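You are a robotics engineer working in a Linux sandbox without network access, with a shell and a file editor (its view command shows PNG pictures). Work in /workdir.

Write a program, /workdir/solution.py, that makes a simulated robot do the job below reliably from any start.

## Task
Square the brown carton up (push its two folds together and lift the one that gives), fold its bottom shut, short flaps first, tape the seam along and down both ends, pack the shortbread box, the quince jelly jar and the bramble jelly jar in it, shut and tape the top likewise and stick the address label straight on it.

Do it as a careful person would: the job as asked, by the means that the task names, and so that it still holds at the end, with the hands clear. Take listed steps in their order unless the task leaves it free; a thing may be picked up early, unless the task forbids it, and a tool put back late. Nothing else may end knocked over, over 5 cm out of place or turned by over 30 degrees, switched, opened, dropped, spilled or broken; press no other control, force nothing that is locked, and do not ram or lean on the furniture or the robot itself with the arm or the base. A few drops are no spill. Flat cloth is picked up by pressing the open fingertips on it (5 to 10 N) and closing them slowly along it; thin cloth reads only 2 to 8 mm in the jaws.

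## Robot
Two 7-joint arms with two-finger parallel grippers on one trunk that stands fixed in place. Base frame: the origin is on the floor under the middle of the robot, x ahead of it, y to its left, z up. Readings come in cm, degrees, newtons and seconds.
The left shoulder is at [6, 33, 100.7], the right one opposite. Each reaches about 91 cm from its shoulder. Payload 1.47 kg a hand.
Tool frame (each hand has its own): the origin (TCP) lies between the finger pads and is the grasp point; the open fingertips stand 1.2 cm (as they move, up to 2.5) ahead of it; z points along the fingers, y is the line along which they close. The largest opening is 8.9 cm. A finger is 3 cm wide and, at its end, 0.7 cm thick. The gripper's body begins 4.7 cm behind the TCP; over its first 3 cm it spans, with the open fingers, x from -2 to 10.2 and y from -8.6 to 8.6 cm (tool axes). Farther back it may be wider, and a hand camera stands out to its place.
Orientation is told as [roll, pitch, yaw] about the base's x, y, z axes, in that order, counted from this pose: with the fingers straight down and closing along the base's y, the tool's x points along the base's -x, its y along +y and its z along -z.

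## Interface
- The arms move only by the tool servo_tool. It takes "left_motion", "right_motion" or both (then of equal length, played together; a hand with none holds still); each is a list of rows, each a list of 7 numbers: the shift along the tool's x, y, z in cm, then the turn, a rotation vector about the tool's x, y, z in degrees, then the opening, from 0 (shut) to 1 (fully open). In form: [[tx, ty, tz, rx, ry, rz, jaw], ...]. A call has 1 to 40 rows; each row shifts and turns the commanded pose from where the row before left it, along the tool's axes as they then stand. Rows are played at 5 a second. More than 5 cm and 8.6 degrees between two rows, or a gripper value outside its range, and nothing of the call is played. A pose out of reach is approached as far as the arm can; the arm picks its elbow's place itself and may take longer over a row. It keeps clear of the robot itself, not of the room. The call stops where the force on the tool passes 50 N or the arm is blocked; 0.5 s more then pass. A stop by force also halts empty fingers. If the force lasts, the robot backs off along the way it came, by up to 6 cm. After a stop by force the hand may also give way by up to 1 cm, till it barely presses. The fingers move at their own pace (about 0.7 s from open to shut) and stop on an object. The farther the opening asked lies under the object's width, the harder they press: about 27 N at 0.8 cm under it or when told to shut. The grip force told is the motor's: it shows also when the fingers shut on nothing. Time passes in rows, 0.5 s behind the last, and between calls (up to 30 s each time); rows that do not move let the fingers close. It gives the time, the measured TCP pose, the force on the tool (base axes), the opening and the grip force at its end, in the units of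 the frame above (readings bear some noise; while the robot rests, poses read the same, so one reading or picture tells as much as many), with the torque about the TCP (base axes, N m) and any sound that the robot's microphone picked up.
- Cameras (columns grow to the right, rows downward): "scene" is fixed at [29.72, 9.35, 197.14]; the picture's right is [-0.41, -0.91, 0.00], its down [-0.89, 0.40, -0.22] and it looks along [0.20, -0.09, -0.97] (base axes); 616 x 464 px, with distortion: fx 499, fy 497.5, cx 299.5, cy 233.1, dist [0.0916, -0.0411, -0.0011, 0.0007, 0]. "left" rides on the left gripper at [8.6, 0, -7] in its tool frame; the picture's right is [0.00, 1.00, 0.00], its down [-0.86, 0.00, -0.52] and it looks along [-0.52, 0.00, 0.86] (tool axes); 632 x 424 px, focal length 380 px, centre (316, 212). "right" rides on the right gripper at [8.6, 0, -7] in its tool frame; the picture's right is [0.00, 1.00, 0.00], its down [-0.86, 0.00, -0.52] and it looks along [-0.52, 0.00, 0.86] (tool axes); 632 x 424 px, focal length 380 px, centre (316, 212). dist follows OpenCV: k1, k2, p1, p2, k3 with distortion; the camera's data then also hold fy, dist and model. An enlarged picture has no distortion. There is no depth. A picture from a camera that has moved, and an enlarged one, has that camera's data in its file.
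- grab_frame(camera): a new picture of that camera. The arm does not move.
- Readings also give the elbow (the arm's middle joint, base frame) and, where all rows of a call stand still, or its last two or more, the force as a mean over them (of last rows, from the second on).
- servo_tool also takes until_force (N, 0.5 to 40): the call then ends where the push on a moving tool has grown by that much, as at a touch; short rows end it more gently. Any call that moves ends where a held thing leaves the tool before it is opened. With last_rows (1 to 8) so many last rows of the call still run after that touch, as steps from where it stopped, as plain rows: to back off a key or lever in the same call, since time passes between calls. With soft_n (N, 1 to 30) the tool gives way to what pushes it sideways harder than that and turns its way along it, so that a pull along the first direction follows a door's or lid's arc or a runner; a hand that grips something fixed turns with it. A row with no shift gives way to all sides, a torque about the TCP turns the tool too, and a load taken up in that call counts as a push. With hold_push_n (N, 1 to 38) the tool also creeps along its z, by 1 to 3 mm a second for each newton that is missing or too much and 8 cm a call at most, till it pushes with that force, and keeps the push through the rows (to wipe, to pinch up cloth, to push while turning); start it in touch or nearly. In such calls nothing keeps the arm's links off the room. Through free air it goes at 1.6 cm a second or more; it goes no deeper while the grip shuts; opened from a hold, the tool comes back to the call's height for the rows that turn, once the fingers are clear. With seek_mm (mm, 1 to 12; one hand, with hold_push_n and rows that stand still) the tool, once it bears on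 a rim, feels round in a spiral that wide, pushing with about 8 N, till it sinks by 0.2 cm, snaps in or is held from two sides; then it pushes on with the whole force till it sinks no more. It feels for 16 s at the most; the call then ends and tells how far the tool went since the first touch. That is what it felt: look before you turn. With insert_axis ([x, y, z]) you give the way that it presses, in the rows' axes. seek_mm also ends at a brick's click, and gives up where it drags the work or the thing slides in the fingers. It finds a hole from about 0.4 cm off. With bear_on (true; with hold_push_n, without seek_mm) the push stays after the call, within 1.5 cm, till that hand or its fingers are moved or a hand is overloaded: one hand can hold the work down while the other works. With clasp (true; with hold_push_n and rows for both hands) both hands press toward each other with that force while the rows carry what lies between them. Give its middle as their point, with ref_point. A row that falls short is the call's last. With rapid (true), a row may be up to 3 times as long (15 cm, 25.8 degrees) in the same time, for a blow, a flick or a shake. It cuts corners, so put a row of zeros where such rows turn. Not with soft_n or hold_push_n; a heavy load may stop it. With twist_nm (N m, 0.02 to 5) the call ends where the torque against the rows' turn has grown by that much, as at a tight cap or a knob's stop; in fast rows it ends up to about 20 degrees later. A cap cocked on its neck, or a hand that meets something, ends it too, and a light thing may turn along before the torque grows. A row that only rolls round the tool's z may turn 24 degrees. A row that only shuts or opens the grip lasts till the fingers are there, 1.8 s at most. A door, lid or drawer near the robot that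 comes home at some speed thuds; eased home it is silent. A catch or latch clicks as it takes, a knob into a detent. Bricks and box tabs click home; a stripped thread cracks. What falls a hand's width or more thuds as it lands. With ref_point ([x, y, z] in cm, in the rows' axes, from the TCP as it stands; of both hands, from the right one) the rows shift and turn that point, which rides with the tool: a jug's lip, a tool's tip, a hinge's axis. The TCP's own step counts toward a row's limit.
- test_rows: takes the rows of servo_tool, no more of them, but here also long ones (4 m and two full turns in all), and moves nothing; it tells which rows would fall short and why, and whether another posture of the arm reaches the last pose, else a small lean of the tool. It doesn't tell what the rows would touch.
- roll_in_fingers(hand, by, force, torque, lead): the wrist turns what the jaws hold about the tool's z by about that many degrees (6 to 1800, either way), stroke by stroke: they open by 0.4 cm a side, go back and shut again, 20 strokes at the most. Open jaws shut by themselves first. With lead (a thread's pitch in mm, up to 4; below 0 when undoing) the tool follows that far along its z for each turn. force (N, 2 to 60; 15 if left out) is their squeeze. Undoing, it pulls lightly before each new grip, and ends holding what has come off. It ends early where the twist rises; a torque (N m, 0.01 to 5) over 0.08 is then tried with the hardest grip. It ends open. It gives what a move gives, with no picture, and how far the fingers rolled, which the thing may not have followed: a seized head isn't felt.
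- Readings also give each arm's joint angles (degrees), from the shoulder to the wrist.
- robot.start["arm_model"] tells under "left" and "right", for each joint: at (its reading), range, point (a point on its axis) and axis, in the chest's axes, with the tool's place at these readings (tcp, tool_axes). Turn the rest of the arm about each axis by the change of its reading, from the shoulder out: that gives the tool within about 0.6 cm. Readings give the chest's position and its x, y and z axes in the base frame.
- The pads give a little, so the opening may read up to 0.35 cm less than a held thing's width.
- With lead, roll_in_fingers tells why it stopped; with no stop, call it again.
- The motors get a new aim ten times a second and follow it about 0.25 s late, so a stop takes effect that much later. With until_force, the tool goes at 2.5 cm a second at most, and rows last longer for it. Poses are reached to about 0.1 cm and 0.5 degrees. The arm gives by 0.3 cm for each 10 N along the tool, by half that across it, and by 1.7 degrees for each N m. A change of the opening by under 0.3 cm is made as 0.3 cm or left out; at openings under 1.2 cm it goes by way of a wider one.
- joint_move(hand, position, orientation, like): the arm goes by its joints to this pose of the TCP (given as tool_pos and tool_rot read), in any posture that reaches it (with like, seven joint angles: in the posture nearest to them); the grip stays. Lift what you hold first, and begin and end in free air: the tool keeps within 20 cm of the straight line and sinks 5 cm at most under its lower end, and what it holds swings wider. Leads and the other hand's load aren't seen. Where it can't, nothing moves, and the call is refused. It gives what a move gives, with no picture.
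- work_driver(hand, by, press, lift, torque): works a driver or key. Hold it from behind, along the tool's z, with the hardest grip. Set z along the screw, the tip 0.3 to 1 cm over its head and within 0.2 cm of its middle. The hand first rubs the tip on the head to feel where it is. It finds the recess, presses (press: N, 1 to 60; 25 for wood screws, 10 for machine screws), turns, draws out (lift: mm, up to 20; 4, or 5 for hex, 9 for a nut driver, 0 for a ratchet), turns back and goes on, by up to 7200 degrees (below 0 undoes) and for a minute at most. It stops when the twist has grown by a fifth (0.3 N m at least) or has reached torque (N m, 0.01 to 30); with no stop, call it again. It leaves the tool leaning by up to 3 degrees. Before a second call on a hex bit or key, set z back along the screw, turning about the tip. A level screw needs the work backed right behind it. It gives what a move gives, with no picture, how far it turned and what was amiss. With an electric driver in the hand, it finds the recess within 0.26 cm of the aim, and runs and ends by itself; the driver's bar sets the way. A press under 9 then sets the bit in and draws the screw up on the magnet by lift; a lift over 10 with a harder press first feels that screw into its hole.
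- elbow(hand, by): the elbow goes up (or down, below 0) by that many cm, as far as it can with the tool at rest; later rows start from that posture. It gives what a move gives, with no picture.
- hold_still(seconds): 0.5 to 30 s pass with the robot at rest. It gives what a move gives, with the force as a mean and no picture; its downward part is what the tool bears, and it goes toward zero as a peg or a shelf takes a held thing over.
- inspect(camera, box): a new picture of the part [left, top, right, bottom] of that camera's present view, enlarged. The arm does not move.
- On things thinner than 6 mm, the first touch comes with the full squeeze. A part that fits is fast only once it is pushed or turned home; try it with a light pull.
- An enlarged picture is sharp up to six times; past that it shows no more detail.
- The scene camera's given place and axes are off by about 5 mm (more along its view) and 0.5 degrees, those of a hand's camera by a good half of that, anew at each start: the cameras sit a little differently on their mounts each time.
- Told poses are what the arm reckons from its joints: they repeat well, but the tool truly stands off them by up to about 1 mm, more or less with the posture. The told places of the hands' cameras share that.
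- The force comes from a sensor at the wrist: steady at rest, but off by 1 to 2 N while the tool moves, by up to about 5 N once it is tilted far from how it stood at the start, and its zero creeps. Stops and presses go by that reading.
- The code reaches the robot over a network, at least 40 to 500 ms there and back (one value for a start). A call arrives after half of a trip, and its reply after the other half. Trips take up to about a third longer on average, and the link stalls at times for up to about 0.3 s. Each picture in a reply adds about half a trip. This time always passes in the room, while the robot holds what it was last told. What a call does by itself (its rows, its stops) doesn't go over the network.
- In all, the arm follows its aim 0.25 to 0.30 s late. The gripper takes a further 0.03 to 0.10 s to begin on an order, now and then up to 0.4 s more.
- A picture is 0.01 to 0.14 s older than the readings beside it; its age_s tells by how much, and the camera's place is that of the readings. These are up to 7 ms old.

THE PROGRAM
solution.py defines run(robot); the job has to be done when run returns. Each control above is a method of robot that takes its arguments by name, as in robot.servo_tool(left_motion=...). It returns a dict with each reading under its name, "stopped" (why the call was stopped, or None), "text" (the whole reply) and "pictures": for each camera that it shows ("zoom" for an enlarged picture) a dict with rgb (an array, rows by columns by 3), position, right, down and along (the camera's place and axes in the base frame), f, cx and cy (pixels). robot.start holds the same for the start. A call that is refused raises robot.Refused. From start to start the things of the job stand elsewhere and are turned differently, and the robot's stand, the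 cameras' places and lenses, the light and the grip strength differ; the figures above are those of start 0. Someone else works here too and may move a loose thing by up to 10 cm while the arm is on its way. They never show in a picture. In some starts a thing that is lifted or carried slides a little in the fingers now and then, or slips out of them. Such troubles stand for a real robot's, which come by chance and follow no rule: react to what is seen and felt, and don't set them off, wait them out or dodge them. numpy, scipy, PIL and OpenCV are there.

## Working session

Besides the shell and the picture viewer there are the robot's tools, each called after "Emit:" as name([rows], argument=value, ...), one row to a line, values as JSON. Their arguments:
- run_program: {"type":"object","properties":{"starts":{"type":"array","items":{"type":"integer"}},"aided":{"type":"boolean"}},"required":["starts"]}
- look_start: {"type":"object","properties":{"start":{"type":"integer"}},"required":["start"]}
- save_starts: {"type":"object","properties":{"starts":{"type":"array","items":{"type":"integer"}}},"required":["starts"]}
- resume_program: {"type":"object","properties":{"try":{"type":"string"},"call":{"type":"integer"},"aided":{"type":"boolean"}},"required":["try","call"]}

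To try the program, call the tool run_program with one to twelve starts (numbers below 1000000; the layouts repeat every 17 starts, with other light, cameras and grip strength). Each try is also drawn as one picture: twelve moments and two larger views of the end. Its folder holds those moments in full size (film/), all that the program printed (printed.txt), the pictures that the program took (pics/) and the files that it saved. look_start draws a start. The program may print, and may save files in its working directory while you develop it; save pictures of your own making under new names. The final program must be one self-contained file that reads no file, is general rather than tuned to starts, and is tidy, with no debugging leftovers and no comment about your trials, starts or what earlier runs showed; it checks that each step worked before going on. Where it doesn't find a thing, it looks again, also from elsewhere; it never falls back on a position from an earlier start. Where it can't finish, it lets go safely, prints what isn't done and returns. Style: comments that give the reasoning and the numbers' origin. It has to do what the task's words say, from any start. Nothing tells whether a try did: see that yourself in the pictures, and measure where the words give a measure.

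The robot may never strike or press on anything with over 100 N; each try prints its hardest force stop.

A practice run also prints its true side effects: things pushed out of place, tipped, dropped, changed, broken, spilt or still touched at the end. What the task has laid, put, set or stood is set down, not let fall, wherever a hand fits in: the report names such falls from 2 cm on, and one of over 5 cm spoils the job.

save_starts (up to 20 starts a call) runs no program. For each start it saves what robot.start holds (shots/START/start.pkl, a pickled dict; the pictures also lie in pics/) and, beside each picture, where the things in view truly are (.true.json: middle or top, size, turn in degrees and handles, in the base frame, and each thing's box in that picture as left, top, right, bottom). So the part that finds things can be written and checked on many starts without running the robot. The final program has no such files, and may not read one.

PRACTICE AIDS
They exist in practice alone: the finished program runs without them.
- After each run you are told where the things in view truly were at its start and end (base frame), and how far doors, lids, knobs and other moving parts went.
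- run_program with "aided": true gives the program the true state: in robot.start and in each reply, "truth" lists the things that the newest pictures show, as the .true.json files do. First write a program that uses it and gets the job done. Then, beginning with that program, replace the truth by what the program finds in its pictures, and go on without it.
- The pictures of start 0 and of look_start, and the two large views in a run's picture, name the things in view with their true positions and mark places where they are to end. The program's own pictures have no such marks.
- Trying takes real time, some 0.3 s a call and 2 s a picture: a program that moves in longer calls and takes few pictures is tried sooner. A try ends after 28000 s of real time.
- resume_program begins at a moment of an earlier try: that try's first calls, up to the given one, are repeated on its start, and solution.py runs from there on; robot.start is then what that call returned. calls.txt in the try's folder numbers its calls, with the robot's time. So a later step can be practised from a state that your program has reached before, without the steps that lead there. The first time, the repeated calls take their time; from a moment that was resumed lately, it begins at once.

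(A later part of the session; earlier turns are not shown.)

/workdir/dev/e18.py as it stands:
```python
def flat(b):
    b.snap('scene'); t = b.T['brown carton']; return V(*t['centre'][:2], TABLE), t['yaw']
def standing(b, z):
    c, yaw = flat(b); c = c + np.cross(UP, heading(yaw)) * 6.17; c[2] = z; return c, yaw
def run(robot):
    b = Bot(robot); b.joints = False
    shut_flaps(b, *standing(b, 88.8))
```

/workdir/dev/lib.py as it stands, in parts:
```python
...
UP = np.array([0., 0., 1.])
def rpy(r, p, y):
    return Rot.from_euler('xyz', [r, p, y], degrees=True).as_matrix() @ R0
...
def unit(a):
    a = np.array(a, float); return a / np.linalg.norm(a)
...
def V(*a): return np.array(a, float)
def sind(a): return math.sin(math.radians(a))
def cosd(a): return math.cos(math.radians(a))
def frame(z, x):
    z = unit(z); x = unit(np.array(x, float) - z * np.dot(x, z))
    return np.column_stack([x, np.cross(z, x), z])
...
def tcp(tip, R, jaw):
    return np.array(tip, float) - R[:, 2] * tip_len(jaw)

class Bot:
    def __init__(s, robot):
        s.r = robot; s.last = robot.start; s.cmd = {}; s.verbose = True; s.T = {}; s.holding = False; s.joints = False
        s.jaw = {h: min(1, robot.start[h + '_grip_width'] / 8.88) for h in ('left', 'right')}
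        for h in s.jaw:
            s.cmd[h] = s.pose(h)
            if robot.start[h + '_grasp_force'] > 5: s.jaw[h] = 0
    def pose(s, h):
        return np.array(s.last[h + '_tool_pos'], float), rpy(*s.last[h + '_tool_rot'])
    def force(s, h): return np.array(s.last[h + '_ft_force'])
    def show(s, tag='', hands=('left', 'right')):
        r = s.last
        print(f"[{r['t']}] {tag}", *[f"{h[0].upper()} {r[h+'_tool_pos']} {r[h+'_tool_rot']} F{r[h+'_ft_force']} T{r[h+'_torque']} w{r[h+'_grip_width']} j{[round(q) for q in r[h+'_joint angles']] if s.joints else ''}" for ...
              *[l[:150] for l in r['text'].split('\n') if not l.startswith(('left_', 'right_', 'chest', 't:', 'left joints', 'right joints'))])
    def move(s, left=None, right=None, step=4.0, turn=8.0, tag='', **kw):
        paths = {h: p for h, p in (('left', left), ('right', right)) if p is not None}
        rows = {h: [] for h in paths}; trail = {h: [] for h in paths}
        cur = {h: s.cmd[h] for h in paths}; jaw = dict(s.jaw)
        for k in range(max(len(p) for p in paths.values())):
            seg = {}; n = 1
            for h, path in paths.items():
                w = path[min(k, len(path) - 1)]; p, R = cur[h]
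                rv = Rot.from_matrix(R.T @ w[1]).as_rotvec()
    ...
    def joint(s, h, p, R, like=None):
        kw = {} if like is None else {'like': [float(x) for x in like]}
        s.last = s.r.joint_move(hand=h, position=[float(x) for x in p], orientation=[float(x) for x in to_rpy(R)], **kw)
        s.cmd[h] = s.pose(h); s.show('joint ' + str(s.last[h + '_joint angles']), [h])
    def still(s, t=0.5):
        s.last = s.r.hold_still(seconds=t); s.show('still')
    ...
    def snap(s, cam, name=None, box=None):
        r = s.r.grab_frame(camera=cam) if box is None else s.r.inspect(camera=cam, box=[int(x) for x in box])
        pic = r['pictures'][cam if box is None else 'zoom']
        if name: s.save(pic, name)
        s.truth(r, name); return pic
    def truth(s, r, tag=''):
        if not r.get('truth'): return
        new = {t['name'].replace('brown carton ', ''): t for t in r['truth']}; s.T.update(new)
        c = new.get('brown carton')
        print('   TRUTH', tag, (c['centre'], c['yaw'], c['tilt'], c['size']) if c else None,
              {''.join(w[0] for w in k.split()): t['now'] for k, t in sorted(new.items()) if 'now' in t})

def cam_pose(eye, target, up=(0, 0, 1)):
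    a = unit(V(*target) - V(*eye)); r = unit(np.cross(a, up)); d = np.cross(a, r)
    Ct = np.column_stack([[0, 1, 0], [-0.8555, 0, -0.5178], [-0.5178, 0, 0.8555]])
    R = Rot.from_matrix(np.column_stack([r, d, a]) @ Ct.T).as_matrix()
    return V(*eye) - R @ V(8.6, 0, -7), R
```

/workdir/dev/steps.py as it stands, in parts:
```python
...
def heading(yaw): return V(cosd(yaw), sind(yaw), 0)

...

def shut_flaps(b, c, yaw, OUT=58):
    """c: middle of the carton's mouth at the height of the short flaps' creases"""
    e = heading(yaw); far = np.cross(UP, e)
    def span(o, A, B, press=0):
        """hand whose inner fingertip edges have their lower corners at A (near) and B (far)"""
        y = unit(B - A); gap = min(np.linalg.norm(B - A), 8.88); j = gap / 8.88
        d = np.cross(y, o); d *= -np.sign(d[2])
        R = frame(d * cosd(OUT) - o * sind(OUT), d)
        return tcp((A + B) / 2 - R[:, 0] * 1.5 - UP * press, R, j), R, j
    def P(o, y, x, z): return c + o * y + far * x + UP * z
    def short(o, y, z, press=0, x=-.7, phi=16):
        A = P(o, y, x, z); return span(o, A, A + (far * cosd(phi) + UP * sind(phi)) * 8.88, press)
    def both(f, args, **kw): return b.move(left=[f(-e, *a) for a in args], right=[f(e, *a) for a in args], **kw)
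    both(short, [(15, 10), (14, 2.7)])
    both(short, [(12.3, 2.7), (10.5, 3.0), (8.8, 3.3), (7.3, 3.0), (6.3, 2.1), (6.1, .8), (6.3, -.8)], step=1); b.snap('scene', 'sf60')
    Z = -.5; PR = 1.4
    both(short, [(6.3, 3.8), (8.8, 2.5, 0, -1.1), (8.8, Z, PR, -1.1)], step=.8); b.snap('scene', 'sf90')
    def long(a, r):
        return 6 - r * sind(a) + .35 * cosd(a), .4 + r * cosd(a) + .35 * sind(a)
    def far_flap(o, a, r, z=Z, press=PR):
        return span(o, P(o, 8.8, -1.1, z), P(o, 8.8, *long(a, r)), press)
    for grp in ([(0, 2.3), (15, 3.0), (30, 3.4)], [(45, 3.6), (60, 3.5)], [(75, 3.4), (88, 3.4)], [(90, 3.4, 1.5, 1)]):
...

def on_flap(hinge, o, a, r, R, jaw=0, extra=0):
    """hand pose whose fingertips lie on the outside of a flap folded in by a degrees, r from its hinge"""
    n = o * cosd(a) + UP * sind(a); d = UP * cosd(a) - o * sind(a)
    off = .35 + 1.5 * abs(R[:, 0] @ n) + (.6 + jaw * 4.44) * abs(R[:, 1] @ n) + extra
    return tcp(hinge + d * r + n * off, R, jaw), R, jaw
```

```bash
cd /workdir && dev/pr 200 1 17
```

```text
   TRUTH None ([55.4,1.9,84.6],-89.0) {bbf: 0.0,bw: 91.5,fbf: 0.1,lbf: 0.0,ltf: 0.0,lw: 88.5,rbf: -0.0,rtf: -0.0,rw: 88.5}
[73.0]  L [64.42,16.31,94.62] [28.5,-54.7,-113.1] F[-0.4,-1.6,-0.6] T[0.01,-0.04,0.01] w8.89 j R [64.88,-12.15,94.66] [-29.0,-54.7,115.3] F[-0.2,0.5,0.4] T[-0.09,-0.02,-0.05] w8.89 j
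[76.5]  L [64.88,8.52,92.89] [30.4,-53.6,-114.7] F[-1.5,-0.2,20.2] T[0.5,-0.26,0.0] w9.01 j R [65.03,-4.17,92.75] [-29.7,-54.8,116.1] F[1.3,1.0,19.9] T[-0.17,0.42,0.01] w8.97 j
   TRUTH sf60 ([56.1,3.0,84.6],-88.0) {bbf: -1.5,btf: 1.6,bw: 93.7,fbf: -3.4,ftf: 0.4,lbf: 78.1,lw: 86.3,rbf: 73.0,rw: 86.3}
[78.5]  L [64.53,8.64,94.66] [28.1,-54.6,-112.8] F[-0.1,-1.4,0.8] T[-0.01,0.01,0.02] w8.89 j R [64.79,-4.49,94.55] [-28.5,-54.6,115.0] F[0.1,-0.5,1.4] T[-0.07,0.01,-0.02] w8.93 j stopped in row 5 (lef
[81.6]  L [65.02,11.03,93.68] [31.4,-51.9,-114.4] F[-0.8,-3.3,47.1] T[1.52,0.02,0.48] w8.85 j R [64.31,-6.99,90.03] [-28.8,-54.7,115.1] F[-0.4,0.4,0.4] T[-0.09,-0.03,-0.06] w8.89 j
   TRUTH sf90 ([56.0,6.5,86.2],-89.0,91,[21.0,9.1,0.4]) {bbf: 2.7,btf: 8.1,bw: 92.0,fbf: -7.6,ftf: -4.6,lbf: 69.8,lw: 88.0,rbf: 36.8,rtf: -0.0,rw: 88.0}
[85.2]  L [62.55,11.49,92.78] [54.1,-42.1,-131.7] F[3.6,-4.2,26.5] T[0.45,-0.07,0.43] w7.22 j R [62.11,-7.64,90.79] [-53.4,-43.8,133.9] F[-0.6,0.5,0.2] T[-0.06,-0.05,-0.09] w6.98 j
   TRUTH ff30 ([52.5,7.3,86.1],-96.0,89,[21.0,9.1,0.4]) {bbf: 6.5,btf: -10.1,bw: 86.9,fbf: -1.5,lbf: 91.4,lw: 93.1,rbf: 36.9,rtf: -0.0,rw: 93.1}
[87.3]  L [62.12,11.43,93.07] [57.0,-40.3,-134.7] F[0.6,-1.8,2.0] T[-0.04,-0.14,0.02] w6.12 j R [61.65,-7.75,90.69] [-55.1,-42.5,135.1] F[-0.2,0.2,0.3] T[-0.05,-0.01,-0.02] w6.08 j stopped in row 2 (l
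[89.8]  L [61.75,11.72,92.95] [54.6,-40.9,-132.2] F[-0.2,-3.1,35.9] T[1.08,-0.75,0.24] w5.58 j R [61.26,-7.87,90.39] [-52.8,-43.8,133.5] F[-0.5,0.5,0.2] T[-0.06,-0.04,-0.07] w5.19 j
   TRUTH ff60 ([50.0,9.6,86.0],-105.0) {bbf: 6.4,btf: -6.3,bw: 86.9,fbf: -1.5,ftf: 6.6,lbf: 87.7,lw: 93.1,rbf: 36.8,rtf: -0.0,rw: 93.1}
[92.7]  L [62.25,12.39,93.06] [38.2,-48.4,-120.2] F[-1.8,1.0,44.4] T[1.96,-0.72,0.1] w4.49 j R [61.5,-8.07,89.98] [-35.1,-52.5,119.9] F[-0.4,0.7,-0.2] T[-0.03,-0.06,-0.05] w4.02 j
   TRUTH ff88 ([48.7,12.9,86.7],-112.0,93,[21.0,9.1,0.4]) {bbf: -1.3,bw: 89.1,fbf: -1.5,ftf: 4.7,lbf: 55.5,ltf: 3.2,lw: 90.9,rbf: 36.7,rtf: -0.0,rw: 90.9}
[96.7]  L [63.93,12.55,94.21] [-11.3,-54.3,-80.3] F[-0.1,-1.2,6.7] T[0.39,-0.23,0.0] w3.78 j R [62.96,-8.01,91.36] [21.0,-56.4,73.3] F[-0.5,0.3,0.2] T[-0.07,-0.06,-0.07] w3.67 j stopped in row 11 (lef
[98.6]  L [63.65,12.04,93.94] [-13.4,-54.8,-78.4] F[11.8,-3.0,35.2] T[2.04,-1.01,-0.79] w3.78 j R [62.93,-8.09,91.49] [21.0,-56.4,73.3] F[-0.4,0.7,0.3] T[-0.1,-0.05,-0.03] w3.67 j
   TRUTH ff90 ([48.6,14.4,86.4],-112.0,92,[21.0,9.1,0.4]) {bbf: -27.0,bw: 94.8,fbf: -1.5,ftf: 7.7,lbf: 49.9,ltf: 2.6,lw: 85.2,rbf: 36.7,rtf: -0.0,rw: 85.2}
```

```bash
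cd /workdir/dev && python3 - <<'E'
s=open('steps.py').read()
i=s.index("    both(short, [(15, 10), (14, 2.7)])"); j=s.index("    def long(a, r):")
new='''    def poke(o, y, z):
        R = frame(-UP * cosd(40) - o * sind(40), o); return tcp(P(o, y, 0, z) - R[:, 0] * 1.5, R, 0), R, 0
    both(poke, [(15, 10), (14.5, 3)])
    both(poke, [(13.1, 3), (11, 3.3), (9.3, 3.4), (7.7, 3.0), (6.8, 2.1), (6.5, .6), (6.7, -1.5)], step=1); b.snap('scene', 'sf60')
    both(poke, [(6.7, 3.5)], step=1.5); b.snap('scene')
    both(poke, [(6.7, -1.5)], step=1.5); b.snap('scene'); b.still(30); b.snap('scene')
    both(poke, [(6.7, 3.5), (14, 4)], step=1.5); b.snap('scene')
    Z = -.5; PR = 1.4
    both(short, [(14, 2.5, 0, -1.1), (8.8, 2.5, 0, -1.1)]); b.snap('scene')
    both(short, [(8.8, Z, PR, -1.1)], step=.8); b.snap('scene', 'sf90')
'''
open('steps.py','w').write(s[:i]+new+s[j:])
E
./mk steps.py e18.py
```

```text
(no output)
```

Emit:
resume_program(try="026_start17", call=41, aided=true)

```text
start 17: the program ran to its end; ended at 152 s after 37 calls; force stops 0; side effects: parcel left bottom is still touched; parcel front bottom is still touched; picture: runs/031_start17/film.png
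truly, at the start (base frame, cm): brown carton middle [69.4, 10.8, 74.2], turned -93.0 degrees; shortbread box middle [64.6, 41.2, 76.2], turned -163.0 degrees; brown carton inside top [65.5, 11.0, 80.3], turned -93.0 degrees; quince jelly jar middle [55.6, 31.9, 77.0], turned -65.0 degrees; bramble jelly jar middle [71.6, 27.9, 77.0], turned -4.0 degrees; address label middle [62.9, -43.2, 81.5], turned -75.0 degrees; brown carton right bottom flap middle [61.4, -5.4, 74.4], turned to -0.0 degrees (shut 90.0, open 0.0); brown carton back bottom flap middle [61.3, -0.9, 75.0], turned to 0.0 degrees (shut 90.0, open 0.0); brown carton left bottom flap middle [62.4, 15.6, 74.8], turned to 0.0 degrees (shut 90.0, open 0.0); brown carton front bottom flap middle [61.8, 11.1, 74.2], turned to 0.0 degrees (shut 90.0, open 0.0); brown carton back wall middle [68.9, -1.2, 75.0], turned to 178.0 degrees (shut 90.0, open 0.0); brown carton left wall middle [69.6, 15.3, 74.8], turned to 2.0 degrees (shut 90.0, open 0.0); red tape gun middle [71.9, -23.8, 76.9], turned 5.0 degrees; brown carton back top flap middle [76.5, -1.5, 75.0], turned to 0.0 degrees (shut 90.0, open 0.0); brown carton left top flap middle [76.9, 15.0, 74.8], turned to 0.0 degrees (shut 90.0, open 0.0)
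truly, at the end (base frame, cm): brown carton middle [58.3, 3.1, 84.6], turned -101.0 degrees; shortbread box middle [64.6, 41.2, 76.2], turned -163.0 degrees; brown carton inside top [64.4, 1.9, 88.6], turned -101.0 degrees; quince jelly jar middle [55.6, 31.9, 77.0], turned -65.0 degrees; address label middle [62.9, -43.2, 81.5], turned -75.0 degrees; brown carton left bottom flap middle [66.0, 9.6, 88.1], turned to 103.7 degrees (shut 90.0, open 0.0); brown carton front bottom flap middle [58.3, 3.1, 92.3], turned to -1.3 degrees (shut 90.0, open 0.0); brown carton left wall middle [66.5, 12.5, 84.6], turned to 91.0 degrees (shut 90.0, open 0.0); brown carton back bottom flap middle [69.8, 1.1, 92.2], turned to 13.9 degrees (shut 90.0, open 0.0); brown carton back wall middle [70.5, 0.9, 84.6], turned to 89.0 degrees (shut 90.0, open 0.0); brown carton front top flap middle [58.4, 3.1, 77.0], turned to 0.6 degrees (shut 90.0, open 0.0); brown carton right bottom flap middle [62.9, -5.6, 89.8], turned to 71.5 degrees (shut 90.0, open 0.0); brown carton back top flap middle [70.5, 0.9, 77.0], turned to 1.4 degrees (shut 90.0, open 0.0); red tape gun middle [71.9, -23.8, 76.9], turned 5.0 degrees; leaflet middle [98.7, 16.6, 87.3], turned -87.0 degrees; label stand middle [65.5, -42.5, 77.7], turned -75.0 degrees
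truly, parts that move: brown carton right bottom flap turns from 90 (shut) to 0 (open) degrees: -0 at the start, -0 to 116.6 on the way, 71.5 at the end; brown carton back bottom flap turns from 90 (shut) to 0 (open) degrees: 0 at the start, -1.2 to 36.9 on the way, 13.9 at the end; brown carton left bottom flap turns from 90 (shut) to 0 (open) degrees: 0 at the start, 0 to 122.2 on the way, 103.7 at the end; brown carton front bottom flap turns from 90 (shut) to 0 (open) degrees: 0 at the start, -2.7 to 4.1 on the way, -1.3 at the end; brown carton back wall turns from 90 (shut) to 0 (open) degrees: 178 at the start, 89 to 178 on the way, 89 at the end; brown carton left wall turns from 90 (shut) to 0 (open) degrees: 2 at the start, 2 to 91 on the way, 91 at the end; brown carton back top flap turns from 90 (shut) to 0 (open) degrees: 0 at the start, -2.3 to 2.9 on the way, 1.4 at the end; brown carton left top flap turns from 90 (shut) to 0 (open) degrees: 0 at the start, 0 to 0 on the way, 0 at the end
84.6], -101.0, 90, [21.0, 9.1, 0.4]) {'bbf': 33.8, 'btf': -2.0, 'bw': 92.4, 'fbf': 4.1, 'ftf': 4.4, 'lbf': 121.4, 'lw': 87.6, 'rbf': 98.3, 'rw': 87.6}
[129.2]  L [61.94, 11.91, 91.05] [14.1, -57.6, -101.2] F[-0.2, -1.8, 2.2] T[-0.09, -0.01, 0.03] w3.82 j R [62.27, -8.09, 91.06] [-14.3, -57.5, 102.8] F[0.7, 0.7, 2.6] T[-0.03, -0.01, -0.05] w3.74 j stopped in row 5 (right hand): the held thing left the tool; the commanded pose is now the measured one
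[131.3]  L [62.71, 11.91, 91.73] [-20.2, -56.3, -72.3] F[0.9, -4.1, 6.5] T[-0.02, -0.2, -0.03] w3.82 j R [62.88, -8.07, 91.28] [20.7, -56.2, 73.5] F[-0.9, 1.2, 1.5] T[-0.04, -0.02, -0.09] w3.78 j
   TRUTH ff90 ([54.2, 3.1, 84.6], -107.0, 90, [21.0, 9.1, 0.4]) {'bbf': 16.9, 'btf': -1.8, 'bw': 89.1, 'fbf': 1.1, 'ftf': 3.7, 'lbf': 94.7, 'lw': 90.9, 'rbf': 85.4, 'rw': 90.9}
[134.5]  L [59.16, 9.4, 94.03] [-28.8, -54.3, -64.9] F[-0.8, -2.1, -0.2] T[0.11, -0.04, -0.03] w8.7 j
   TRUTH nf0 ([54.2, 3.4, 84.6], -107.0, 90, [21.0, 9.1, 0.4]) {'bbf': 16.6, 'btf': -1.1, 'bw': 90.9, 'fbf': 1.0, 'ftf': 1.6, 'lbf': 75.3, 'lw': 89.1, 'rbf': 84.6, 'rw': 89.1}
[137.2]  L [59.27, 9.36, 91.85] [-28.0, -54.1, -65.8] F[-2.3, -1.2, 16.3] T[0.49, 0.17, -0.11] w8.66 j
   TRUTH nf1 ([54.3, 3.4, 84.6], -107.0, 90, [21.0, 9.1, 0.4]) {'bbf': 16.6, 'btf': 0.1, 'bw': 90.9, 'fbf': 1.4, 'ftf': 0.4, 'lbf': 94.9, 'lw': 89.1, 'rbf': 84.4, 'rw': 89.1}
[142.4]  R [44.93, -24.97, 104.85] [0.0, -0.1, -179.8] F[0.2, -0.1, 0.1] T[0.01, 0.02, 0.0] w8.89 j
[144.9]  L [60.76, 10.0, 91.36] [-42.5, -49.7, -53.9] F[-1.5, -2.3, 1.5] T[0.07, -0.08, -0.03] w6.55 j
   TRUTH nf30 ([57.1, 3.2, 84.6], -102.0, 90, [21.0, 9.1, 0.4]) {'bbf': 14.0, 'btf': 2.3, 'bw': 90.3, 'fbf': 1.5, 'ftf': -0.2, 'lbf': 109.8, 'lw': 89.7, 'rbf': 76.6, 'rw': 89.7}
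[146.8]  L [61.3, 10.33, 91.01] [-34.4, -52.9, -60.5] F[-1.3, -1.7, 1.7] T[0.08, -0.08, -0.01] w4.6 j
   TRUTH nf60 ([58.5, 3.2, 84.6], -102.0, 90, [21.0, 9.1, 0.4]) {'bbf': 13.9, 'btf': 1.9, 'bw': 90.3, 'fbf': 1.5, 'ftf': -0.7, 'lbf': 106.6, 'lw': 89.7, 'rbf': 76.3, 'rw': 89.7}
[151.0]  L [60.56, 10.28, 90.36] [2.3, -57.9, -91.0] F[-0.5, -1.1, 0.3] T[-0.01, -0.08, 0.02] w4.02 j
   TRUTH nf90 ([58.4, 3.1, 84.6], -101.0, 90, [21.0, 9.1, 0.4]) {'bbf': 13.9, 'btf': 1.4, 'bw': 89.0, 'fbf': -1.3, 'ftf': 0.6, 'lbf': 103.9, 'lw': 91.0, 'rbf': 71.5, 'rw': 91.0}
   TRUTH nfl ([58.3, 3.1, 84.6], -101.0, 90, [21.0, 9.1, 0.4]) {'bbf': 13.9, 'btf': 1.4, 'bw': 89.0, 'fbf': -1.3, 'ftf': 0.6, 'lbf': 103.7, 'lw': 91.0, 'rbf': 71.5, 'rw': 91.0}
```

```bash
cd /workdir && dev/pr 200 1 26
```

```text
   TRUTH None ([55.4,1.9,84.6],-89.0) {bbf: 0.0,bw: 91.5,fbf: 0.1,lbf: 0.0,ltf: 0.0,lw: 88.5,rbf: -0.0,rtf: -0.0,rw: 88.5}
[72.6]  L [61.35,16.91,94.69] [0.2,-40.1,-89.2] F[-0.7,-1.1,-0.1] T[0.09,-0.07,0.01] w0.0 j R [61.89,-12.9,94.68] [0.2,-40.2,91.1] F[-0.4,0.5,0.3] T[-0.06,-0.07,-0.05] w0.0 j
[76.5]  L [61.45,9.04,90.25] [0.2,-40.1,-89.2] F[-0.8,-2.1,2.0] T[0.04,-0.07,0.01] w0.0 j R [61.79,-4.83,90.52] [-0.1,-40.4,91.3] F[0.0,1.6,4.9] T[-0.05,-0.06,-0.02] w0.0 j
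   TRUTH sf60 ([55.3,3.6,84.6],-88.0) {bbf: 0.0,btf: -0.2,bw: 93.3,fbf: -1.5,ftf: 1.0,lbf: 104.6,lw: 86.7,rbf: 114.9,rw: 86.7}
[78.7]  L [61.45,9.21,95.17] [0.2,-40.0,-89.2] F[-0.3,-1.5,-0.2] T[0.13,-0.03,-0.03] w0.0 j R [61.75,-5.13,95.16] [0.1,-40.1,91.1] F[-0.6,0.5,0.0] T[-0.06,-0.07,-0.07] w0.0 j
   TRUTH None ([55.3,3.2,84.6],-88.0) {bbf: 0.0,btf: -0.1,bw: 93.6,fbf: -1.5,ftf: 1.1,lbf: 53.8,lw: 86.4,rbf: 62.3,rw: 86.4}
[80.5]  L [61.47,8.75,90.56] [0.7,-40.2,-89.8] F[3.2,-6.6,4.3] T[0.15,-0.05,-0.09] w0.0 j R [61.95,-4.9,91.89] [-1.2,-40.8,92.1] F[-4.7,0.3,23.0] T[0.03,0.05,-0.01] w0.0 j
   TRUTH None ([55.5,5.4,84.6],-88.0) {bbf: -1.2,btf: 1.1,bw: 93.4,fbf: -1.5,ftf: -0.4,lbf: 81.4,lw: 86.6,rbf: 80.4,rw: 86.6}
[111.4] still L [61.39,8.77,90.37] [0.3,-40.2,-89.6] F[1.6,-6.4,1.9] T[0.12,-0.05,-0.06] w0.0 j R [61.98,-4.85,91.83] [-1.3,-40.8,92.1] F[-2.2,1.5,21.2] T[0.05,0.01,0.0] w0.0 j
   TRUTH None ([55.5,5.4,84.6],-88.0) {bbf: -1.1,btf: 1.2,bw: 93.3,fbf: -1.5,ftf: -0.4,lbf: 83.8,lw: 86.7,rbf: 85.4,rw: 86.7}
[114.4]  L [61.36,16.51,95.68] [0.2,-40.0,-89.2] F[-0.4,-1.3,-0.5] T[0.07,-0.04,-0.03] w0.0 j R [61.9,-12.38,95.63] [0.1,-40.1,91.0] F[-0.4,0.5,0.2] T[-0.08,-0.07,-0.05] w0.0 j
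   TRUTH None ([55.5,5.4,84.6],-88.0) {bbf: -1.1,btf: -0.3,bw: 92.9,fbf: -1.5,ftf: 1.0,lbf: 53.8,lw: 87.1,rbf: 59.4,rw: 87.1}
[117.4]  L [64.07,11.1,94.45] [28.6,-54.6,-112.9] F[-0.5,-1.5,-1.0] T[-0.06,-0.05,0.02] w8.89 j R [64.37,-6.94,94.52] [-28.7,-54.8,115.2] F[-0.5,0.3,0.1] T[-0.04,-0.06,-0.07] w8.89 j
   TRUTH None ([55.3,2.6,84.6],-98.0) {bbf: -1.2,btf: -0.3,bw: 94.3,fbf: -1.4,ftf: 1.0,lbf: 53.7,lw: 85.7,rbf: 59.3,rw: 85.7}
[119.6]  L [64.04,10.85,90.76] [28.2,-55.0,-112.9] F[-2.3,-3.5,9.8] T[0.04,0.45,0.06] w9.01 j R [64.46,-6.99,90.84] [-29.0,-54.8,115.4] F[-1.4,0.1,10.8] T[-0.2,0.13,-0.09] w8.93 j
   TRUTH sf90 ([55.8,2.4,84.6],-99.0) {bbf: -1.1,btf: 2.9,bw: 93.2,fbf: -1.5,ftf: -1.8,lbf: 121.0,lw: 86.8,rbf: 116.4,rw: 86.8}
[122.4]  L [61.98,11.62,92.01] [52.7,-44.4,-132.1] F[-3.9,0.0,18.1] T[-0.14,0.81,-0.22] w6.9 j R [62.51,-7.42,91.6] [-52.8,-44.4,133.1] F[5.4,4.2,8.4] T[-0.06,0.52,-0.34] w6.71 j
   TRUTH ff30 ([55.2,2.5,84.6],-99.0) {bbf: 18.2,btf: 0.3,bw: 93.6,fbf: -2.7,ftf: 3.4,lbf: 121.9,lw: 86.4,rbf: 116.6,rw: 86.4}
[124.2]  L [61.16,11.82,91.62] [53.5,-44.2,-132.9] F[-2.5,-1.1,16.7] T[-0.23,0.43,-0.21] w5.11 j R [61.69,-7.66,91.43] [-54.6,-44.2,134.8] F[4.4,4.6,10.3] T[0.22,-0.09,-0.12] w4.95 j
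   TRUTH ff60 ([55.2,2.4,84.6],-100.0) {bbf: 36.9,btf: -1.2,bw: 93.3,fbf: -2.2,ftf: 4.2,lbf: 122.2,lw: 86.7,rbf: 110.1,rw: 86.7}
[126.7]  L [61.12,11.71,90.78] [36.7,-53.4,-120.8] F[-5.7,-3.3,10.7] T[-0.64,-0.03,-0.44] w4.13 j R [62.46,-7.97,91.81] [-38.9,-52.1,123.1] F[7.5,2.8,19.9] T[0.21,-0.61,-0.11] w4.13 j
   TRUTH ff88 ([55.2,2.3,84.6],-101.0) {bbf: 33.8,btf: -2.0,bw: 92.4,fbf: 4.1,ftf: 4.4,lbf: 121.4,lw: 87.6,rbf: 98.3,rw: 87.6}
[129.2]  L [61.94,11.91,91.05] [14.1,-57.6,-101.2] F[-0.2,-1.8,2.2] T[-0.09,-0.01,0.03] w3.82 j R [62.27,-8.09,91.06] [-14.3,-57.5,102.8] F[0.7,0.7,2.6] T[-0.03,-0.01,-0.05] w3.74 j stopped in row 5 (
[131.3]  L [62.71,11.91,91.73] [-20.2,-56.3,-72.3] F[0.9,-4.1,6.5] T[-0.02,-0.2,-0.03] w3.82 j R [62.88,-8.07,91.28] [20.7,-56.2,73.5] F[-0.9,1.2,1.5] T[-0.04,-0.02,-0.09] w3.78 j
   TRUTH ff90 ([54.2,3.1,84.6],-107.0) {bbf: 16.9,btf: -1.8,bw: 89.1,fbf: 1.1,ftf: 3.7,lbf: 94.7,lw: 90.9,rbf: 85.4,rw: 90.9}
[134.5]  L [59.16,9.4,94.03] [-28.8,-54.3,-64.9] F[-0.8,-2.1,-0.2] T[0.11,-0.04,-0.03] w8.7 j
```

```bash
cd /workdir/dev
python3 - <<'E'
s=open('lib.py').read()
i=s.index("    def show(s"); j=s.index("    def move(s")
s=s[:i]+'''    def show(s, tag='', hands=('left', 'right')):
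        r = s.last; f = lambda a, n=1: ','.join(f'{x:.{n}f}' for x in a)
        log(f"[{r['t']:.0f}] {tag}", *[f"{h[0].upper()} {f(r[h+'_tool_pos'])} F {f(r[h+'_ft_force'], 0)} w{r[h+'_grip_width']:.1f}" + (f" r {f(r[h+'_tool_rot'], 0)} j {f(r[h+'_joint angles'], 0)}" if s.joints else '') for h in hands],
              *[l[:110] for l in r['text'].split('\\n') if not l.startswith(('left_', 'right_', 'chest', 't:', 'left joints', 'right joints', 'stops so far'))])
'''+s[j:]
i=s.index("        print('   TRUTH'"); j=s.index("def cam_pose")
s=s[:i]+'''        log('   T', tag or '', *((*c['centre'], c['yaw'], c['tilt']) if c else ()),
              *[''.join(w[0] for w in k.split()) + f"={t['now']:.0f}" for k, t in sorted(new.items()) if 'now' in t and (abs(t['now']) > 2.5) and k not in ('back wall', 'right wall')])

'''+s[j:]
s=s.replace("class Bot:","def log(*a):\n    with open('log.txt', 'a') as f: print(*a, file=f)\n\nclass Bot:")
s=s.replace("s.show('joint ' + str(s.last[h + '_joint angles']), [h])","s.show('joint ' + str([round(q) for q in s.last[h + '_joint angles']]), [h])")
open('lib.py','w').write(s)
s=open('steps.py').read()
i=s.index('def shut_flaps'); j=s.index('def on_flap')
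new='''def shut_flaps(b, c, yaw):
    """c: middle of the carton's mouth at the height of the short flaps' creases"""
    e = heading(yaw); far = np.cross(UP, e)
    def tip(o, x, y, z, out, jaw=0):
        """hand leaning out toward the end o; x, y, z: its fingertips' lower corner (y toward o)"""
        R = frame(-UP * cosd(out) - o * sind(out), o)
        return tcp(c + far * x + o * y + UP * z - R[:, 0] * 1.5, R, jaw), R, jaw
    L = lambda *a: tip(-e, *a); Rr = lambda *a: tip(e, *a)
    b.move(left=[L(0, 15, 9, 45, .7), L(0, 14, -2.8, 45, .7)], right=[Rr(2, 15, 9, 55), Rr(2, 14, 2.3, 55)])
    b.move(left=[L(0, 13.0, -2.8, 45, .7)], step=1); b.snap('scene')
    b.move(right=[Rr(2, y, z, 55) for y, z in ((12.4, 2.3), (10.5, 2.3), (9.3, 2.2))], step=.8); b.snap('scene')
    b.move(right=[Rr(2, y, z, 55) for y, z in ((8.5, 1.5), (8.2, .3), (8.4, -1), (8.6, -2.3))], step=.6); b.snap('scene', 'pin')
    b.move(left=[L(0, 15, -2, 45), L(0, 15, 4, 10), L(0, 13.7, 4, 10)])
    arc = lambda a, r: (10.5 - r * sind(a) + .35 * cosd(a), r * cosd(a) + .35 * sind(a))
    def over(a, r=4.3, out=8):
        R = frame(-UP * cosd(out) + e * sind(out), -e); return on_flap(c - e * 10.5, -e, a, r, R)
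    for grp in ((0, 15, 30, 45, 60), (75, 90, 105, 120), (135, 150), (160,), (170,), (180,)):
        b.move(left=[over(a) for a in grp], step=1); b.snap('scene')
    b.move(left=[over(a) for a in (160, 140, 120, 100, 80)], step=1.5); b.snap('scene', 'over')
    def long(a, r):
        return 6.6 - r * sind(a) + .35 * cosd(a), .4 + r * cosd(a) + .35 * sind(a)
    def near(a, r, press=0): x, z = long(a, r); return L(-x, -4, z - press, 40)
    def far_(a, r, press=0): x, z = long(a, r); return Rr(x, 7, z - press, 40)
    b.move(left=[L(0, 3, 10, 20), L(-8.5, -4, 9, 40), L(-8.5, -4, 3.8, 40)])
    for grp in ([(0, 3.4), (15, 3.7), (30, 3.8)], [(45, 3.8), (60, 3.8)], [(75, 3.8), (90, 3.8), (90, 3.8, 1.2)]):
        b.move(left=[near(*g) for g in grp], step=.8); b.snap('scene')
    b.move(right=[Rr(2, 8.6, 1.5, 55), Rr(2, 14, 3, 55), Rr(8.5, 14, 3.8, 40), Rr(8.5, 7, 3.8, 40)]); b.snap('scene')
    for grp in ([(0, 3.4), (15, 3.7), (30, 3.8)], [(45, 3.8), (60, 3.8)], [(75, 3.8), (90, 3.8), (90, 3.8, .8)]):
        b.move(right=[far_(*g) for g in grp], step=.8); b.snap('scene')
    b.snap('scene', 'both')
    b.move(left=[near(60, 3.8), near(30, 4.5), L(-5, 0, 9, 40)], right=[far_(60, 3.8), far_(30, 4.5), Rr(5, 11, 9, 40)], step=1.5); b.snap('scene', 'free')
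    b.move(left=[L(0, 7, 7, 45, .75)], right=[(V(45, -25, 105), rpy(0, 0, 180), 1)])
    b.move(left=[L(0, 7, z, 45, j) for z, j in ((3.5, .75), (2.5, .65), (1.5, .55), (.7, .5), (-.5, .5))], step=.6); b.snap('scene', 'held'); b.snap('left', 'heldl')

'''
open('steps.py','w').write(s[:i]+new+s[j:])
E
cat > /workdir/dev/pr <<'E'
#!/bin/bash
# pr [from] [to]: log of the newest run
d=$(ls -d /workdir/runs/* | tail -1); sed -n "${1:-1},${2:-200}p" $d/log.txt | cut -c1-230
E
./mk steps.py e18.py
```

```text
(no output)
```

Emit:
resume_program(try="026_start17", call=41, aided=true)

```text
start 17: the program ran to its end; ended at 125 s after 45 calls; force stops 0; side effects: parcel left bottom is still touched; picture: runs/032_start17/film.png
truly, at the start (base frame, cm): brown carton middle [69.4, 10.8, 74.2], turned -93.0 degrees; shortbread box middle [64.6, 41.2, 76.2], turned -163.0 degrees; brown carton inside top [65.5, 11.0, 80.3], turned -93.0 degrees; quince jelly jar middle [55.6, 31.9, 77.0], turned -65.0 degrees; bramble jelly jar middle [71.6, 27.9, 77.0], turned -4.0 degrees; address label middle [62.9, -43.2, 81.5], turned -75.0 degrees; brown carton right bottom flap middle [61.4, -5.4, 74.4], turned to -0.0 degrees (shut 90.0, open 0.0); brown carton back bottom flap middle [61.3, -0.9, 75.0], turned to 0.0 degrees (shut 90.0, open 0.0); brown carton left bottom flap middle [62.4, 15.6, 74.8], turned to 0.0 degrees (shut 90.0, open 0.0); brown carton front bottom flap middle [61.8, 11.1, 74.2], turned to 0.0 degrees (shut 90.0, open 0.0); brown carton back wall middle [68.9, -1.2, 75.0], turned to 178.0 degrees (shut 90.0, open 0.0); brown carton left wall middle [69.6, 15.3, 74.8], turned to 2.0 degrees (shut 90.0, open 0.0); red tape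 gun middle [71.9, -23.8, 76.9], turned 5.0 degrees; brown carton back top flap middle [76.5, -1.5, 75.0], turned to 0.0 degrees (shut 90.0, open 0.0); brown carton left top flap middle [76.9, 15.0, 74.8], turned to 0.0 degrees (shut 90.0, open 0.0)
truly, at the end (base frame, cm): brown carton middle [61.1, 0.4, 84.6], turned -104.0 degrees; shortbread box middle [64.6, 41.2, 76.2], turned -163.0 degrees; brown carton inside top [67.1, -1.0, 88.6], turned -104.0 degrees; quince jelly jar middle [55.6, 31.9, 77.0], turned -65.0 degrees; address label middle [62.9, -43.2, 81.5], turned -75.0 degrees; brown carton left bottom flap middle [68.7, 6.2, 88.0], turned to 105.5 degrees (shut 90.0, open 0.0); brown carton front bottom flap middle [61.1, 0.4, 92.3], turned to 0.5 degrees (shut 90.0, open 0.0); brown carton left wall middle [69.5, 9.1, 84.6], turned to 87.5 degrees (shut 90.0, open 0.0); brown carton left top flap middle [69.5, 9.1, 77.4], turned to -0.0 degrees (shut 90.0, open 0.0); brown carton front top flap middle [61.0, 0.4, 77.0], turned to -0.8 degrees (shut 90.0, open 0.0); brown carton back bottom flap middle [73.0, -3.0, 92.3], turned to -1.3 degrees (shut 90.0, open 0.0); brown carton back wall middle [73.0, -3.0, 84.6], turned to 92.5 degrees (shut 90.0, open 0.0); brown carton right bottom flap middle [65.3, -8.8, 89.6], turned to 75.0 degrees (shut 90.0, open 0.0); brown carton back top flap middle [73.0, -3.0, 77.0], turned to 0.5 degrees (shut 90.0, open 0.0); brown carton right top flap middle [64.5, -11.7, 77.4], turned to -0.0 degrees (shut 90.0, open 0.0); red tape gun middle [71.9, -23.8, 76.9], turned 5.0 degrees
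truly, parts that move: brown carton right bottom flap turns from 90 (shut) to 0 (open) degrees: -0 at the start, -0 to 125.7 on the way, 75 at the end; brown carton back bottom flap turns from 90 (shut) to 0 (open) degrees: 0 at the start, -1.3 to 0 on the way, -1.3 at the end; brown carton left bottom flap turns from 90 (shut) to 0 (open) degrees: 0 at the start, 0 to 172 on the way, 105.5 at the end; brown carton front bottom flap turns from 90 (shut) to 0 (open) degrees: 0 at the start, 0 to 6.6 on the way, 0.5 at the end; brown carton back wall turns from 90 (shut) to 0 (open) degrees: 178 at the start, 86.6 to 178 on the way, 92.5 at the end; brown carton left wall turns from 90 (shut) to 0 (open) degrees: 2 at the start, 2 to 93.4 on the way, 87.5 at the end; brown carton back top flap turns from 90 (shut) to 0 (open) degrees: 0 at the start, 0 to 6.6 on the way, 0.5 at the end; brown carton left top flap turns from 90 (shut) to 0 (open) degrees: 0 at the start, 0 to 0 on the way, -0 at the end
```

```bash
cd /workdir && dev/pr
```

```text
   T  55.4 1.9 84.6 -89.0 90 lw=88
[74]  L 61.3,16.4,88.5 F -1,-1,-0 w6.3 R 63.9,-13.1,93.8 F -0,1,0 w0.0
[76]  L 61.3,15.4,88.5 F -0,-1,-0 w6.3
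   T  55.4 1.8 84.6 -89.0 90 lw=88
[78]  R 63.9,-8.8,93.7 F -0,-4,1 w0.0
   T  55.5 2.1 84.9 -89.0 90 lw=90 rbf=29
[81]  R 63.8,-7.4,89.8 F -1,1,8 w0.0
   T pin 55.5 1.7 84.6 -89.0 90 lw=89 rbf=124
[84]  L 61.4,14.7,95.5 F -0,-1,-0 w0.0
[86]  L 61.6,9.7,94.5 F 0,2,4 w0.0
   T  55.5 -1.4 84.6 -88.0 90 lbf=34 lw=93 rbf=118
[88]  L 61.7,8.2,91.6 F -3,0,17 w0.0
   T  55.7 -1.3 84.6 -88.0 90 lbf=83 lw=93 rbf=117
[90]  L 61.3,8.9,88.4 F -1,-3,-0 w0.0
   T  55.6 1.0 84.6 -88.0 90 lbf=154 lw=86 rbf=124
[91]  L 61.4,9.3,88.0 F 1,-3,2 w0.0
   T  55.6 1.0 84.6 -88.0 90 lbf=164 lw=86 rbf=124
[92]  L 61.4,9.7,87.6 F 0,-5,3 w0.0
   T  55.6 1.0 84.6 -88.0 90 lbf=172 lw=86 rbf=124
[94]  L 61.4,10.1,87.5 F 0,-9,5 w0.0
   T  55.5 1.4 84.6 -89.0 90 lbf=172 lw=86 rbf=125
[96]  L 61.4,8.7,92.4 F -0,-0,-0 w0.0
   T over 55.7 1.2 84.8 -89.0 90 lbf=118 lw=86 rbf=126
[99]  L 53.1,-1.7,95.4 F -0,-1,-0 w0.0
[101]  L 56.6,-1.8,95.6 F -3,-1,1 w0.0
   T  58.0 1.0 84.7 -99.0 90 fbf=7 lbf=98 lw=93 rbf=124
[103]  L 58.1,-1.6,94.3 F -2,-1,0 w0.0
   T  60.4 0.7 84.6 -105.0 90 fbf=3 lbf=98 lw=93 rbf=119
[105]  L 59.2,-1.9,93.2 F -5,-0,24 w0.0
   T  61.4 0.3 84.6 -106.0 90 btf=7 fbf=4 ftf=-6 lbf=98 lw=93 rbf=118
[107]  R 70.1,-5.3,95.5 F -0,0,0 w0.0
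   T  61.7 0.2 84.6 -104.0 90 fbf=3 ftf=-6 lbf=98 lw=93 rbf=83
[110]  R 66.7,-5.3,95.6 F -0,0,0 w0.0
   T  61.7 0.2 84.6 -104.0 90 fbf=3 ftf=-6 lbf=98 lw=93 rbf=83
[111]  R 65.2,-5.3,94.4 F -0,0,0 w0.0
   T  61.7 0.2 84.6 -104.0 90 fbf=3 ftf=-6 lbf=98 lw=93 rbf=82
[113]  R 64.6,-5.3,92.8 F -2,-0,14 w0.0
   T  61.7 0.2 84.6 -104.0 90 fbf=4 ftf=-6 lbf=98 lw=93 rbf=82
   T both 61.7 0.2 84.6 -104.0 90 fbf=4 ftf=-6 lbf=98 lw=93 rbf=82
[117]  L 56.5,2.3,100.6 F -0,-1,-0 w0.0 R 66.8,-9.3,100.8 F -0,0,-0 w0.0
   T free 61.2 0.4 84.6 -104.0 90 lbf=98 lw=89 rbf=75
[121]  L 61.5,9.3,98.2 F -1,-1,-0 w6.7 R 45.1,-25.0,105.1 F 0,0,0 w8.9
[124]  L 61.5,9.6,91.2 F -1,-1,1 w4.4
   T held 61.1 0.4 84.6 -104.0 90 lbf=105 lw=88 rbf=75
   T heldl 61.1 0.4 84.6 -104.0 90 lbf=106 lw=88 rbf=75
```

```bash
cd /workdir/dev
python3 - <<'E'
s=open('steps.py').read()
i=s.index('def shut_flaps'); j=s.index('def on_flap')
new='''def shut_flaps(b, where, OUT=66):
    """where(): middle of the carton's mouth at the height of the short flaps' creases, and its yaw"""
    def look():
        nonlocal c, e, far
        c, yaw = where(); e = heading(yaw); far = np.cross(UP, e)
    c = e = far = None; look()
    def P(o, y, x, z): return c + o * y + far * x + UP * z
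    def both(f, args, **kw): return b.move(left=[f(-e, *a) for a in args], right=[f(e, *a) for a in args], **kw)
    def poke(o, y, z):
        R = frame(-UP * cosd(40) - o * sind(40), o); return tcp(P(o, y, 0, z) - R[:, 0] * 1.5, R, 0), R, 0
    both(poke, [(15, 10), (14.5, 3)])
    both(poke, [(13.1, 3), (11, 3.3), (9.3, 3.4), (7.7, 3.0), (6.8, 2.1), (6.5, .6), (6.7, -1.3)], step=1); b.snap('scene', 'pre')
    both(poke, [(6.7, 4), (15, 5)], step=1.5); look()
    def span(o, A, B, press=0):
        """hand whose inner fingertip edges have their lower corners at A (near) and B (far)"""
        y = unit(B - A); gap = min(np.linalg.norm(B - A), 8.88); j = gap / 8.88
        d = np.cross(y, o); d *= -np.sign(d[2])
        R = frame(d * cosd(OUT) - o * sind(OUT), d)
        return tcp((A + B) / 2 - R[:, 0] * 1.5 - UP * press, R, j), R, j
    def short(o, y, z, press=0, phi=8):
        A = P(o, y, -1.1, z); return span(o, A, A + (far * cosd(phi) + UP * sind(phi)) * 8.88, press)
    Z = -.4; PR = 1.5; YP = 8.5
    both(short, [(15, 2.6), (YP, 2.6)]); b.snap('scene')
    both(short, [(YP, Z, PR, 12)], step=.8); b.snap('scene', 'pin')
    def long(a, r):
        return 6 - r * sind(a) + .35 * cosd(a), .4 + r * cosd(a) + .35 * sind(a)
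    def far_flap(o, a, r, z=Z, press=PR):
        return span(o, P(o, YP, -1.1, z), P(o, YP, *long(a, r)), press)
    for grp in ([(-15, 2.3), (0, 2.5), (15, 3.0), (30, 3.4)], [(45, 3.6), (60, 3.5)], [(75, 3.4), (88, 3.4)], [(90, 3.4, 1.6, 1)]):
        both(far_flap, grp, step=.5, turn=3); b.snap('scene', f'ff{grp[-1][0]}')
    o = -e
    def near_flap(a, r, press, y=7.5):
        x, z = long(a, r); return span(o, P(o, y, -x, z), P(o, y, 1.3, .85), press)
    p, R = b.cmd['left']
    b.move(left=[(p + UP * 2.5, R), (p + UP * 2.5 + o * 6, R), near_flap(-25, 2.8, -1, 14), near_flap(-25, 2.8, -1)]); b.snap('scene', 'nf0')
    b.move(left=[near_flap(-20, 2.8, 1.6)], step=.5); b.snap('scene', 'nf1')
    p, R = b.cmd['right']; b.move(right=[(p + UP * 2.5, R), (p + UP * 3 + e * 6, R), (p + UP * 12 + e * 10, R), (V(45, -25, 105), rpy(0, 0, 180), 1)])
    for grp in ([(0, 3), (15, 3.5), (30, 3.6)], [(45, 3.6), (60, 3.5)], [(75, 3.3), (90, 3.2)]):
        b.move(left=[near_flap(a, r, 1.6) for a, r in grp], step=.5, turn=3); b.snap('scene', f'nf{grp[-1][0]}')

'''
open('steps.py','w').write(s[:i]+new+s[j:])
E
sed -i 's/shut_flaps(b, \*standing(b, 88.8))/shut_flaps(b, lambda: standing(b, 88.8))/' e18.py; ./mk steps.py e18.py
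```

```text
(no output)
```

Emit:
resume_program(try="026_start17", call=41, aided=true)

```text
start 17: the program ran to its end; ended at 115 s after 30 calls; force stops 0; side effects: parcel left bottom is still touched; picture: runs/033_start17/film.png
truly, at the start (base frame, cm): brown carton middle [69.4, 10.8, 74.2], turned -93.0 degrees; shortbread box middle [64.6, 41.2, 76.2], turned -163.0 degrees; brown carton inside top [65.5, 11.0, 80.3], turned -93.0 degrees; quince jelly jar middle [55.6, 31.9, 77.0], turned -65.0 degrees; bramble jelly jar middle [71.6, 27.9, 77.0], turned -4.0 degrees; address label middle [62.9, -43.2, 81.5], turned -75.0 degrees; brown carton right bottom flap middle [61.4, -5.4, 74.4], turned to -0.0 degrees (shut 90.0, open 0.0); brown carton back bottom flap middle [61.3, -0.9, 75.0], turned to 0.0 degrees (shut 90.0, open 0.0); brown carton left bottom flap middle [62.4, 15.6, 74.8], turned to 0.0 degrees (shut 90.0, open 0.0); brown carton front bottom flap middle [61.8, 11.1, 74.2], turned to 0.0 degrees (shut 90.0, open 0.0); brown carton back wall middle [68.9, -1.2, 75.0], turned to 178.0 degrees (shut 90.0, open 0.0); brown carton left wall middle [69.6, 15.3, 74.8], turned to 2.0 degrees (shut 90.0, open 0.0); red tape gun middle [71.9, -23.8, 76.9], turned 5.0 degrees; brown carton back top flap middle [76.5, -1.5, 75.0], turned to 0.0 degrees (shut 90.0, open 0.0); brown carton left top flap middle [76.9, 15.0, 74.8], turned to 0.0 degrees (shut 90.0, open 0.0)
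truly, at the end (base frame, cm): brown carton middle [58.6, 3.5, 84.6], turned -91.0 degrees; brown carton inside top [64.8, 3.5, 88.6], turned -91.0 degrees; quince jelly jar middle [55.6, 31.9, 77.0], turned -65.0 degrees; bramble jelly jar middle [71.6, 27.9, 77.0], turned -4.0 degrees; address label middle [62.9, -43.2, 81.5], turned -75.0 degrees; brown carton left bottom flap middle [64.7, 10.9, 88.0], turned to 104.6 degrees (shut 90.0, open 0.0); brown carton left wall middle [64.9, 13.8, 84.6], turned to 86.8 degrees (shut 90.0, open 0.0); brown carton front bottom flap middle [59.1, 3.5, 92.2], turned to 8.9 degrees (shut 90.0, open 0.0); brown carton back bottom flap middle [68.5, 2.8, 91.1], turned to 52.5 degrees (shut 90.0, open 0.0); brown carton back wall middle [71.0, 2.7, 84.6], turned to 93.2 degrees (shut 90.0, open 0.0); brown carton front top flap middle [58.6, 3.5, 77.0], turned to -0.4 degrees (shut 90.0, open 0.0); brown carton right bottom flap middle [64.9, -4.5, 88.9], turned to 88.5 degrees (shut 90.0, open 0.0); brown carton back top flap middle [70.9, 2.7, 77.0], turned to 1.9 degrees (shut 90.0, open 0.0); brown carton right wall middle [64.7, -7.6, 84.6], turned to 86.8 degrees (shut 90.0, open 0.0); leaflet middle [98.7, 16.6, 87.3], turned -87.0 degrees; label stand middle [65.5, -42.5, 77.7], turned -75.0 degrees
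truly, parts that move: brown carton right bottom flap turns from 90 (shut) to 0 (open) degrees: -0 at the start, -0 to 113.4 on the way, 88.5 at the end; brown carton back bottom flap turns from 90 (shut) to 0 (open) degrees: 0 at the start, -1.4 to 90.9 on the way, 52.5 at the end; brown carton left bottom flap turns from 90 (shut) to 0 (open) degrees: 0 at the start, 0 to 114.1 on the way, 104.6 at the end; brown carton front bottom flap turns from 90 (shut) to 0 (open) degrees: 0 at the start, -1.5 to 23.7 on the way, 8.9 at the end; brown carton back wall turns from 90 (shut) to 0 (open) degrees: 178 at the start, 91.5 to 178 on the way, 93.2 at the end; brown carton left wall turns from 90 (shut) to 0 (open) degrees: 2 at the start, 2 to 88.5 on the way, 86.8 at the end; brown carton back top flap turns from 90 (shut) to 0 (open) degrees: 0 at the start, -3.3 to 3.9 on the way, 1.9 at the end; brown carton left top flap turns from 90 (shut) to 0 (open) degrees: 0 at the start, 0 to 0 on the way, 0 at the end
```

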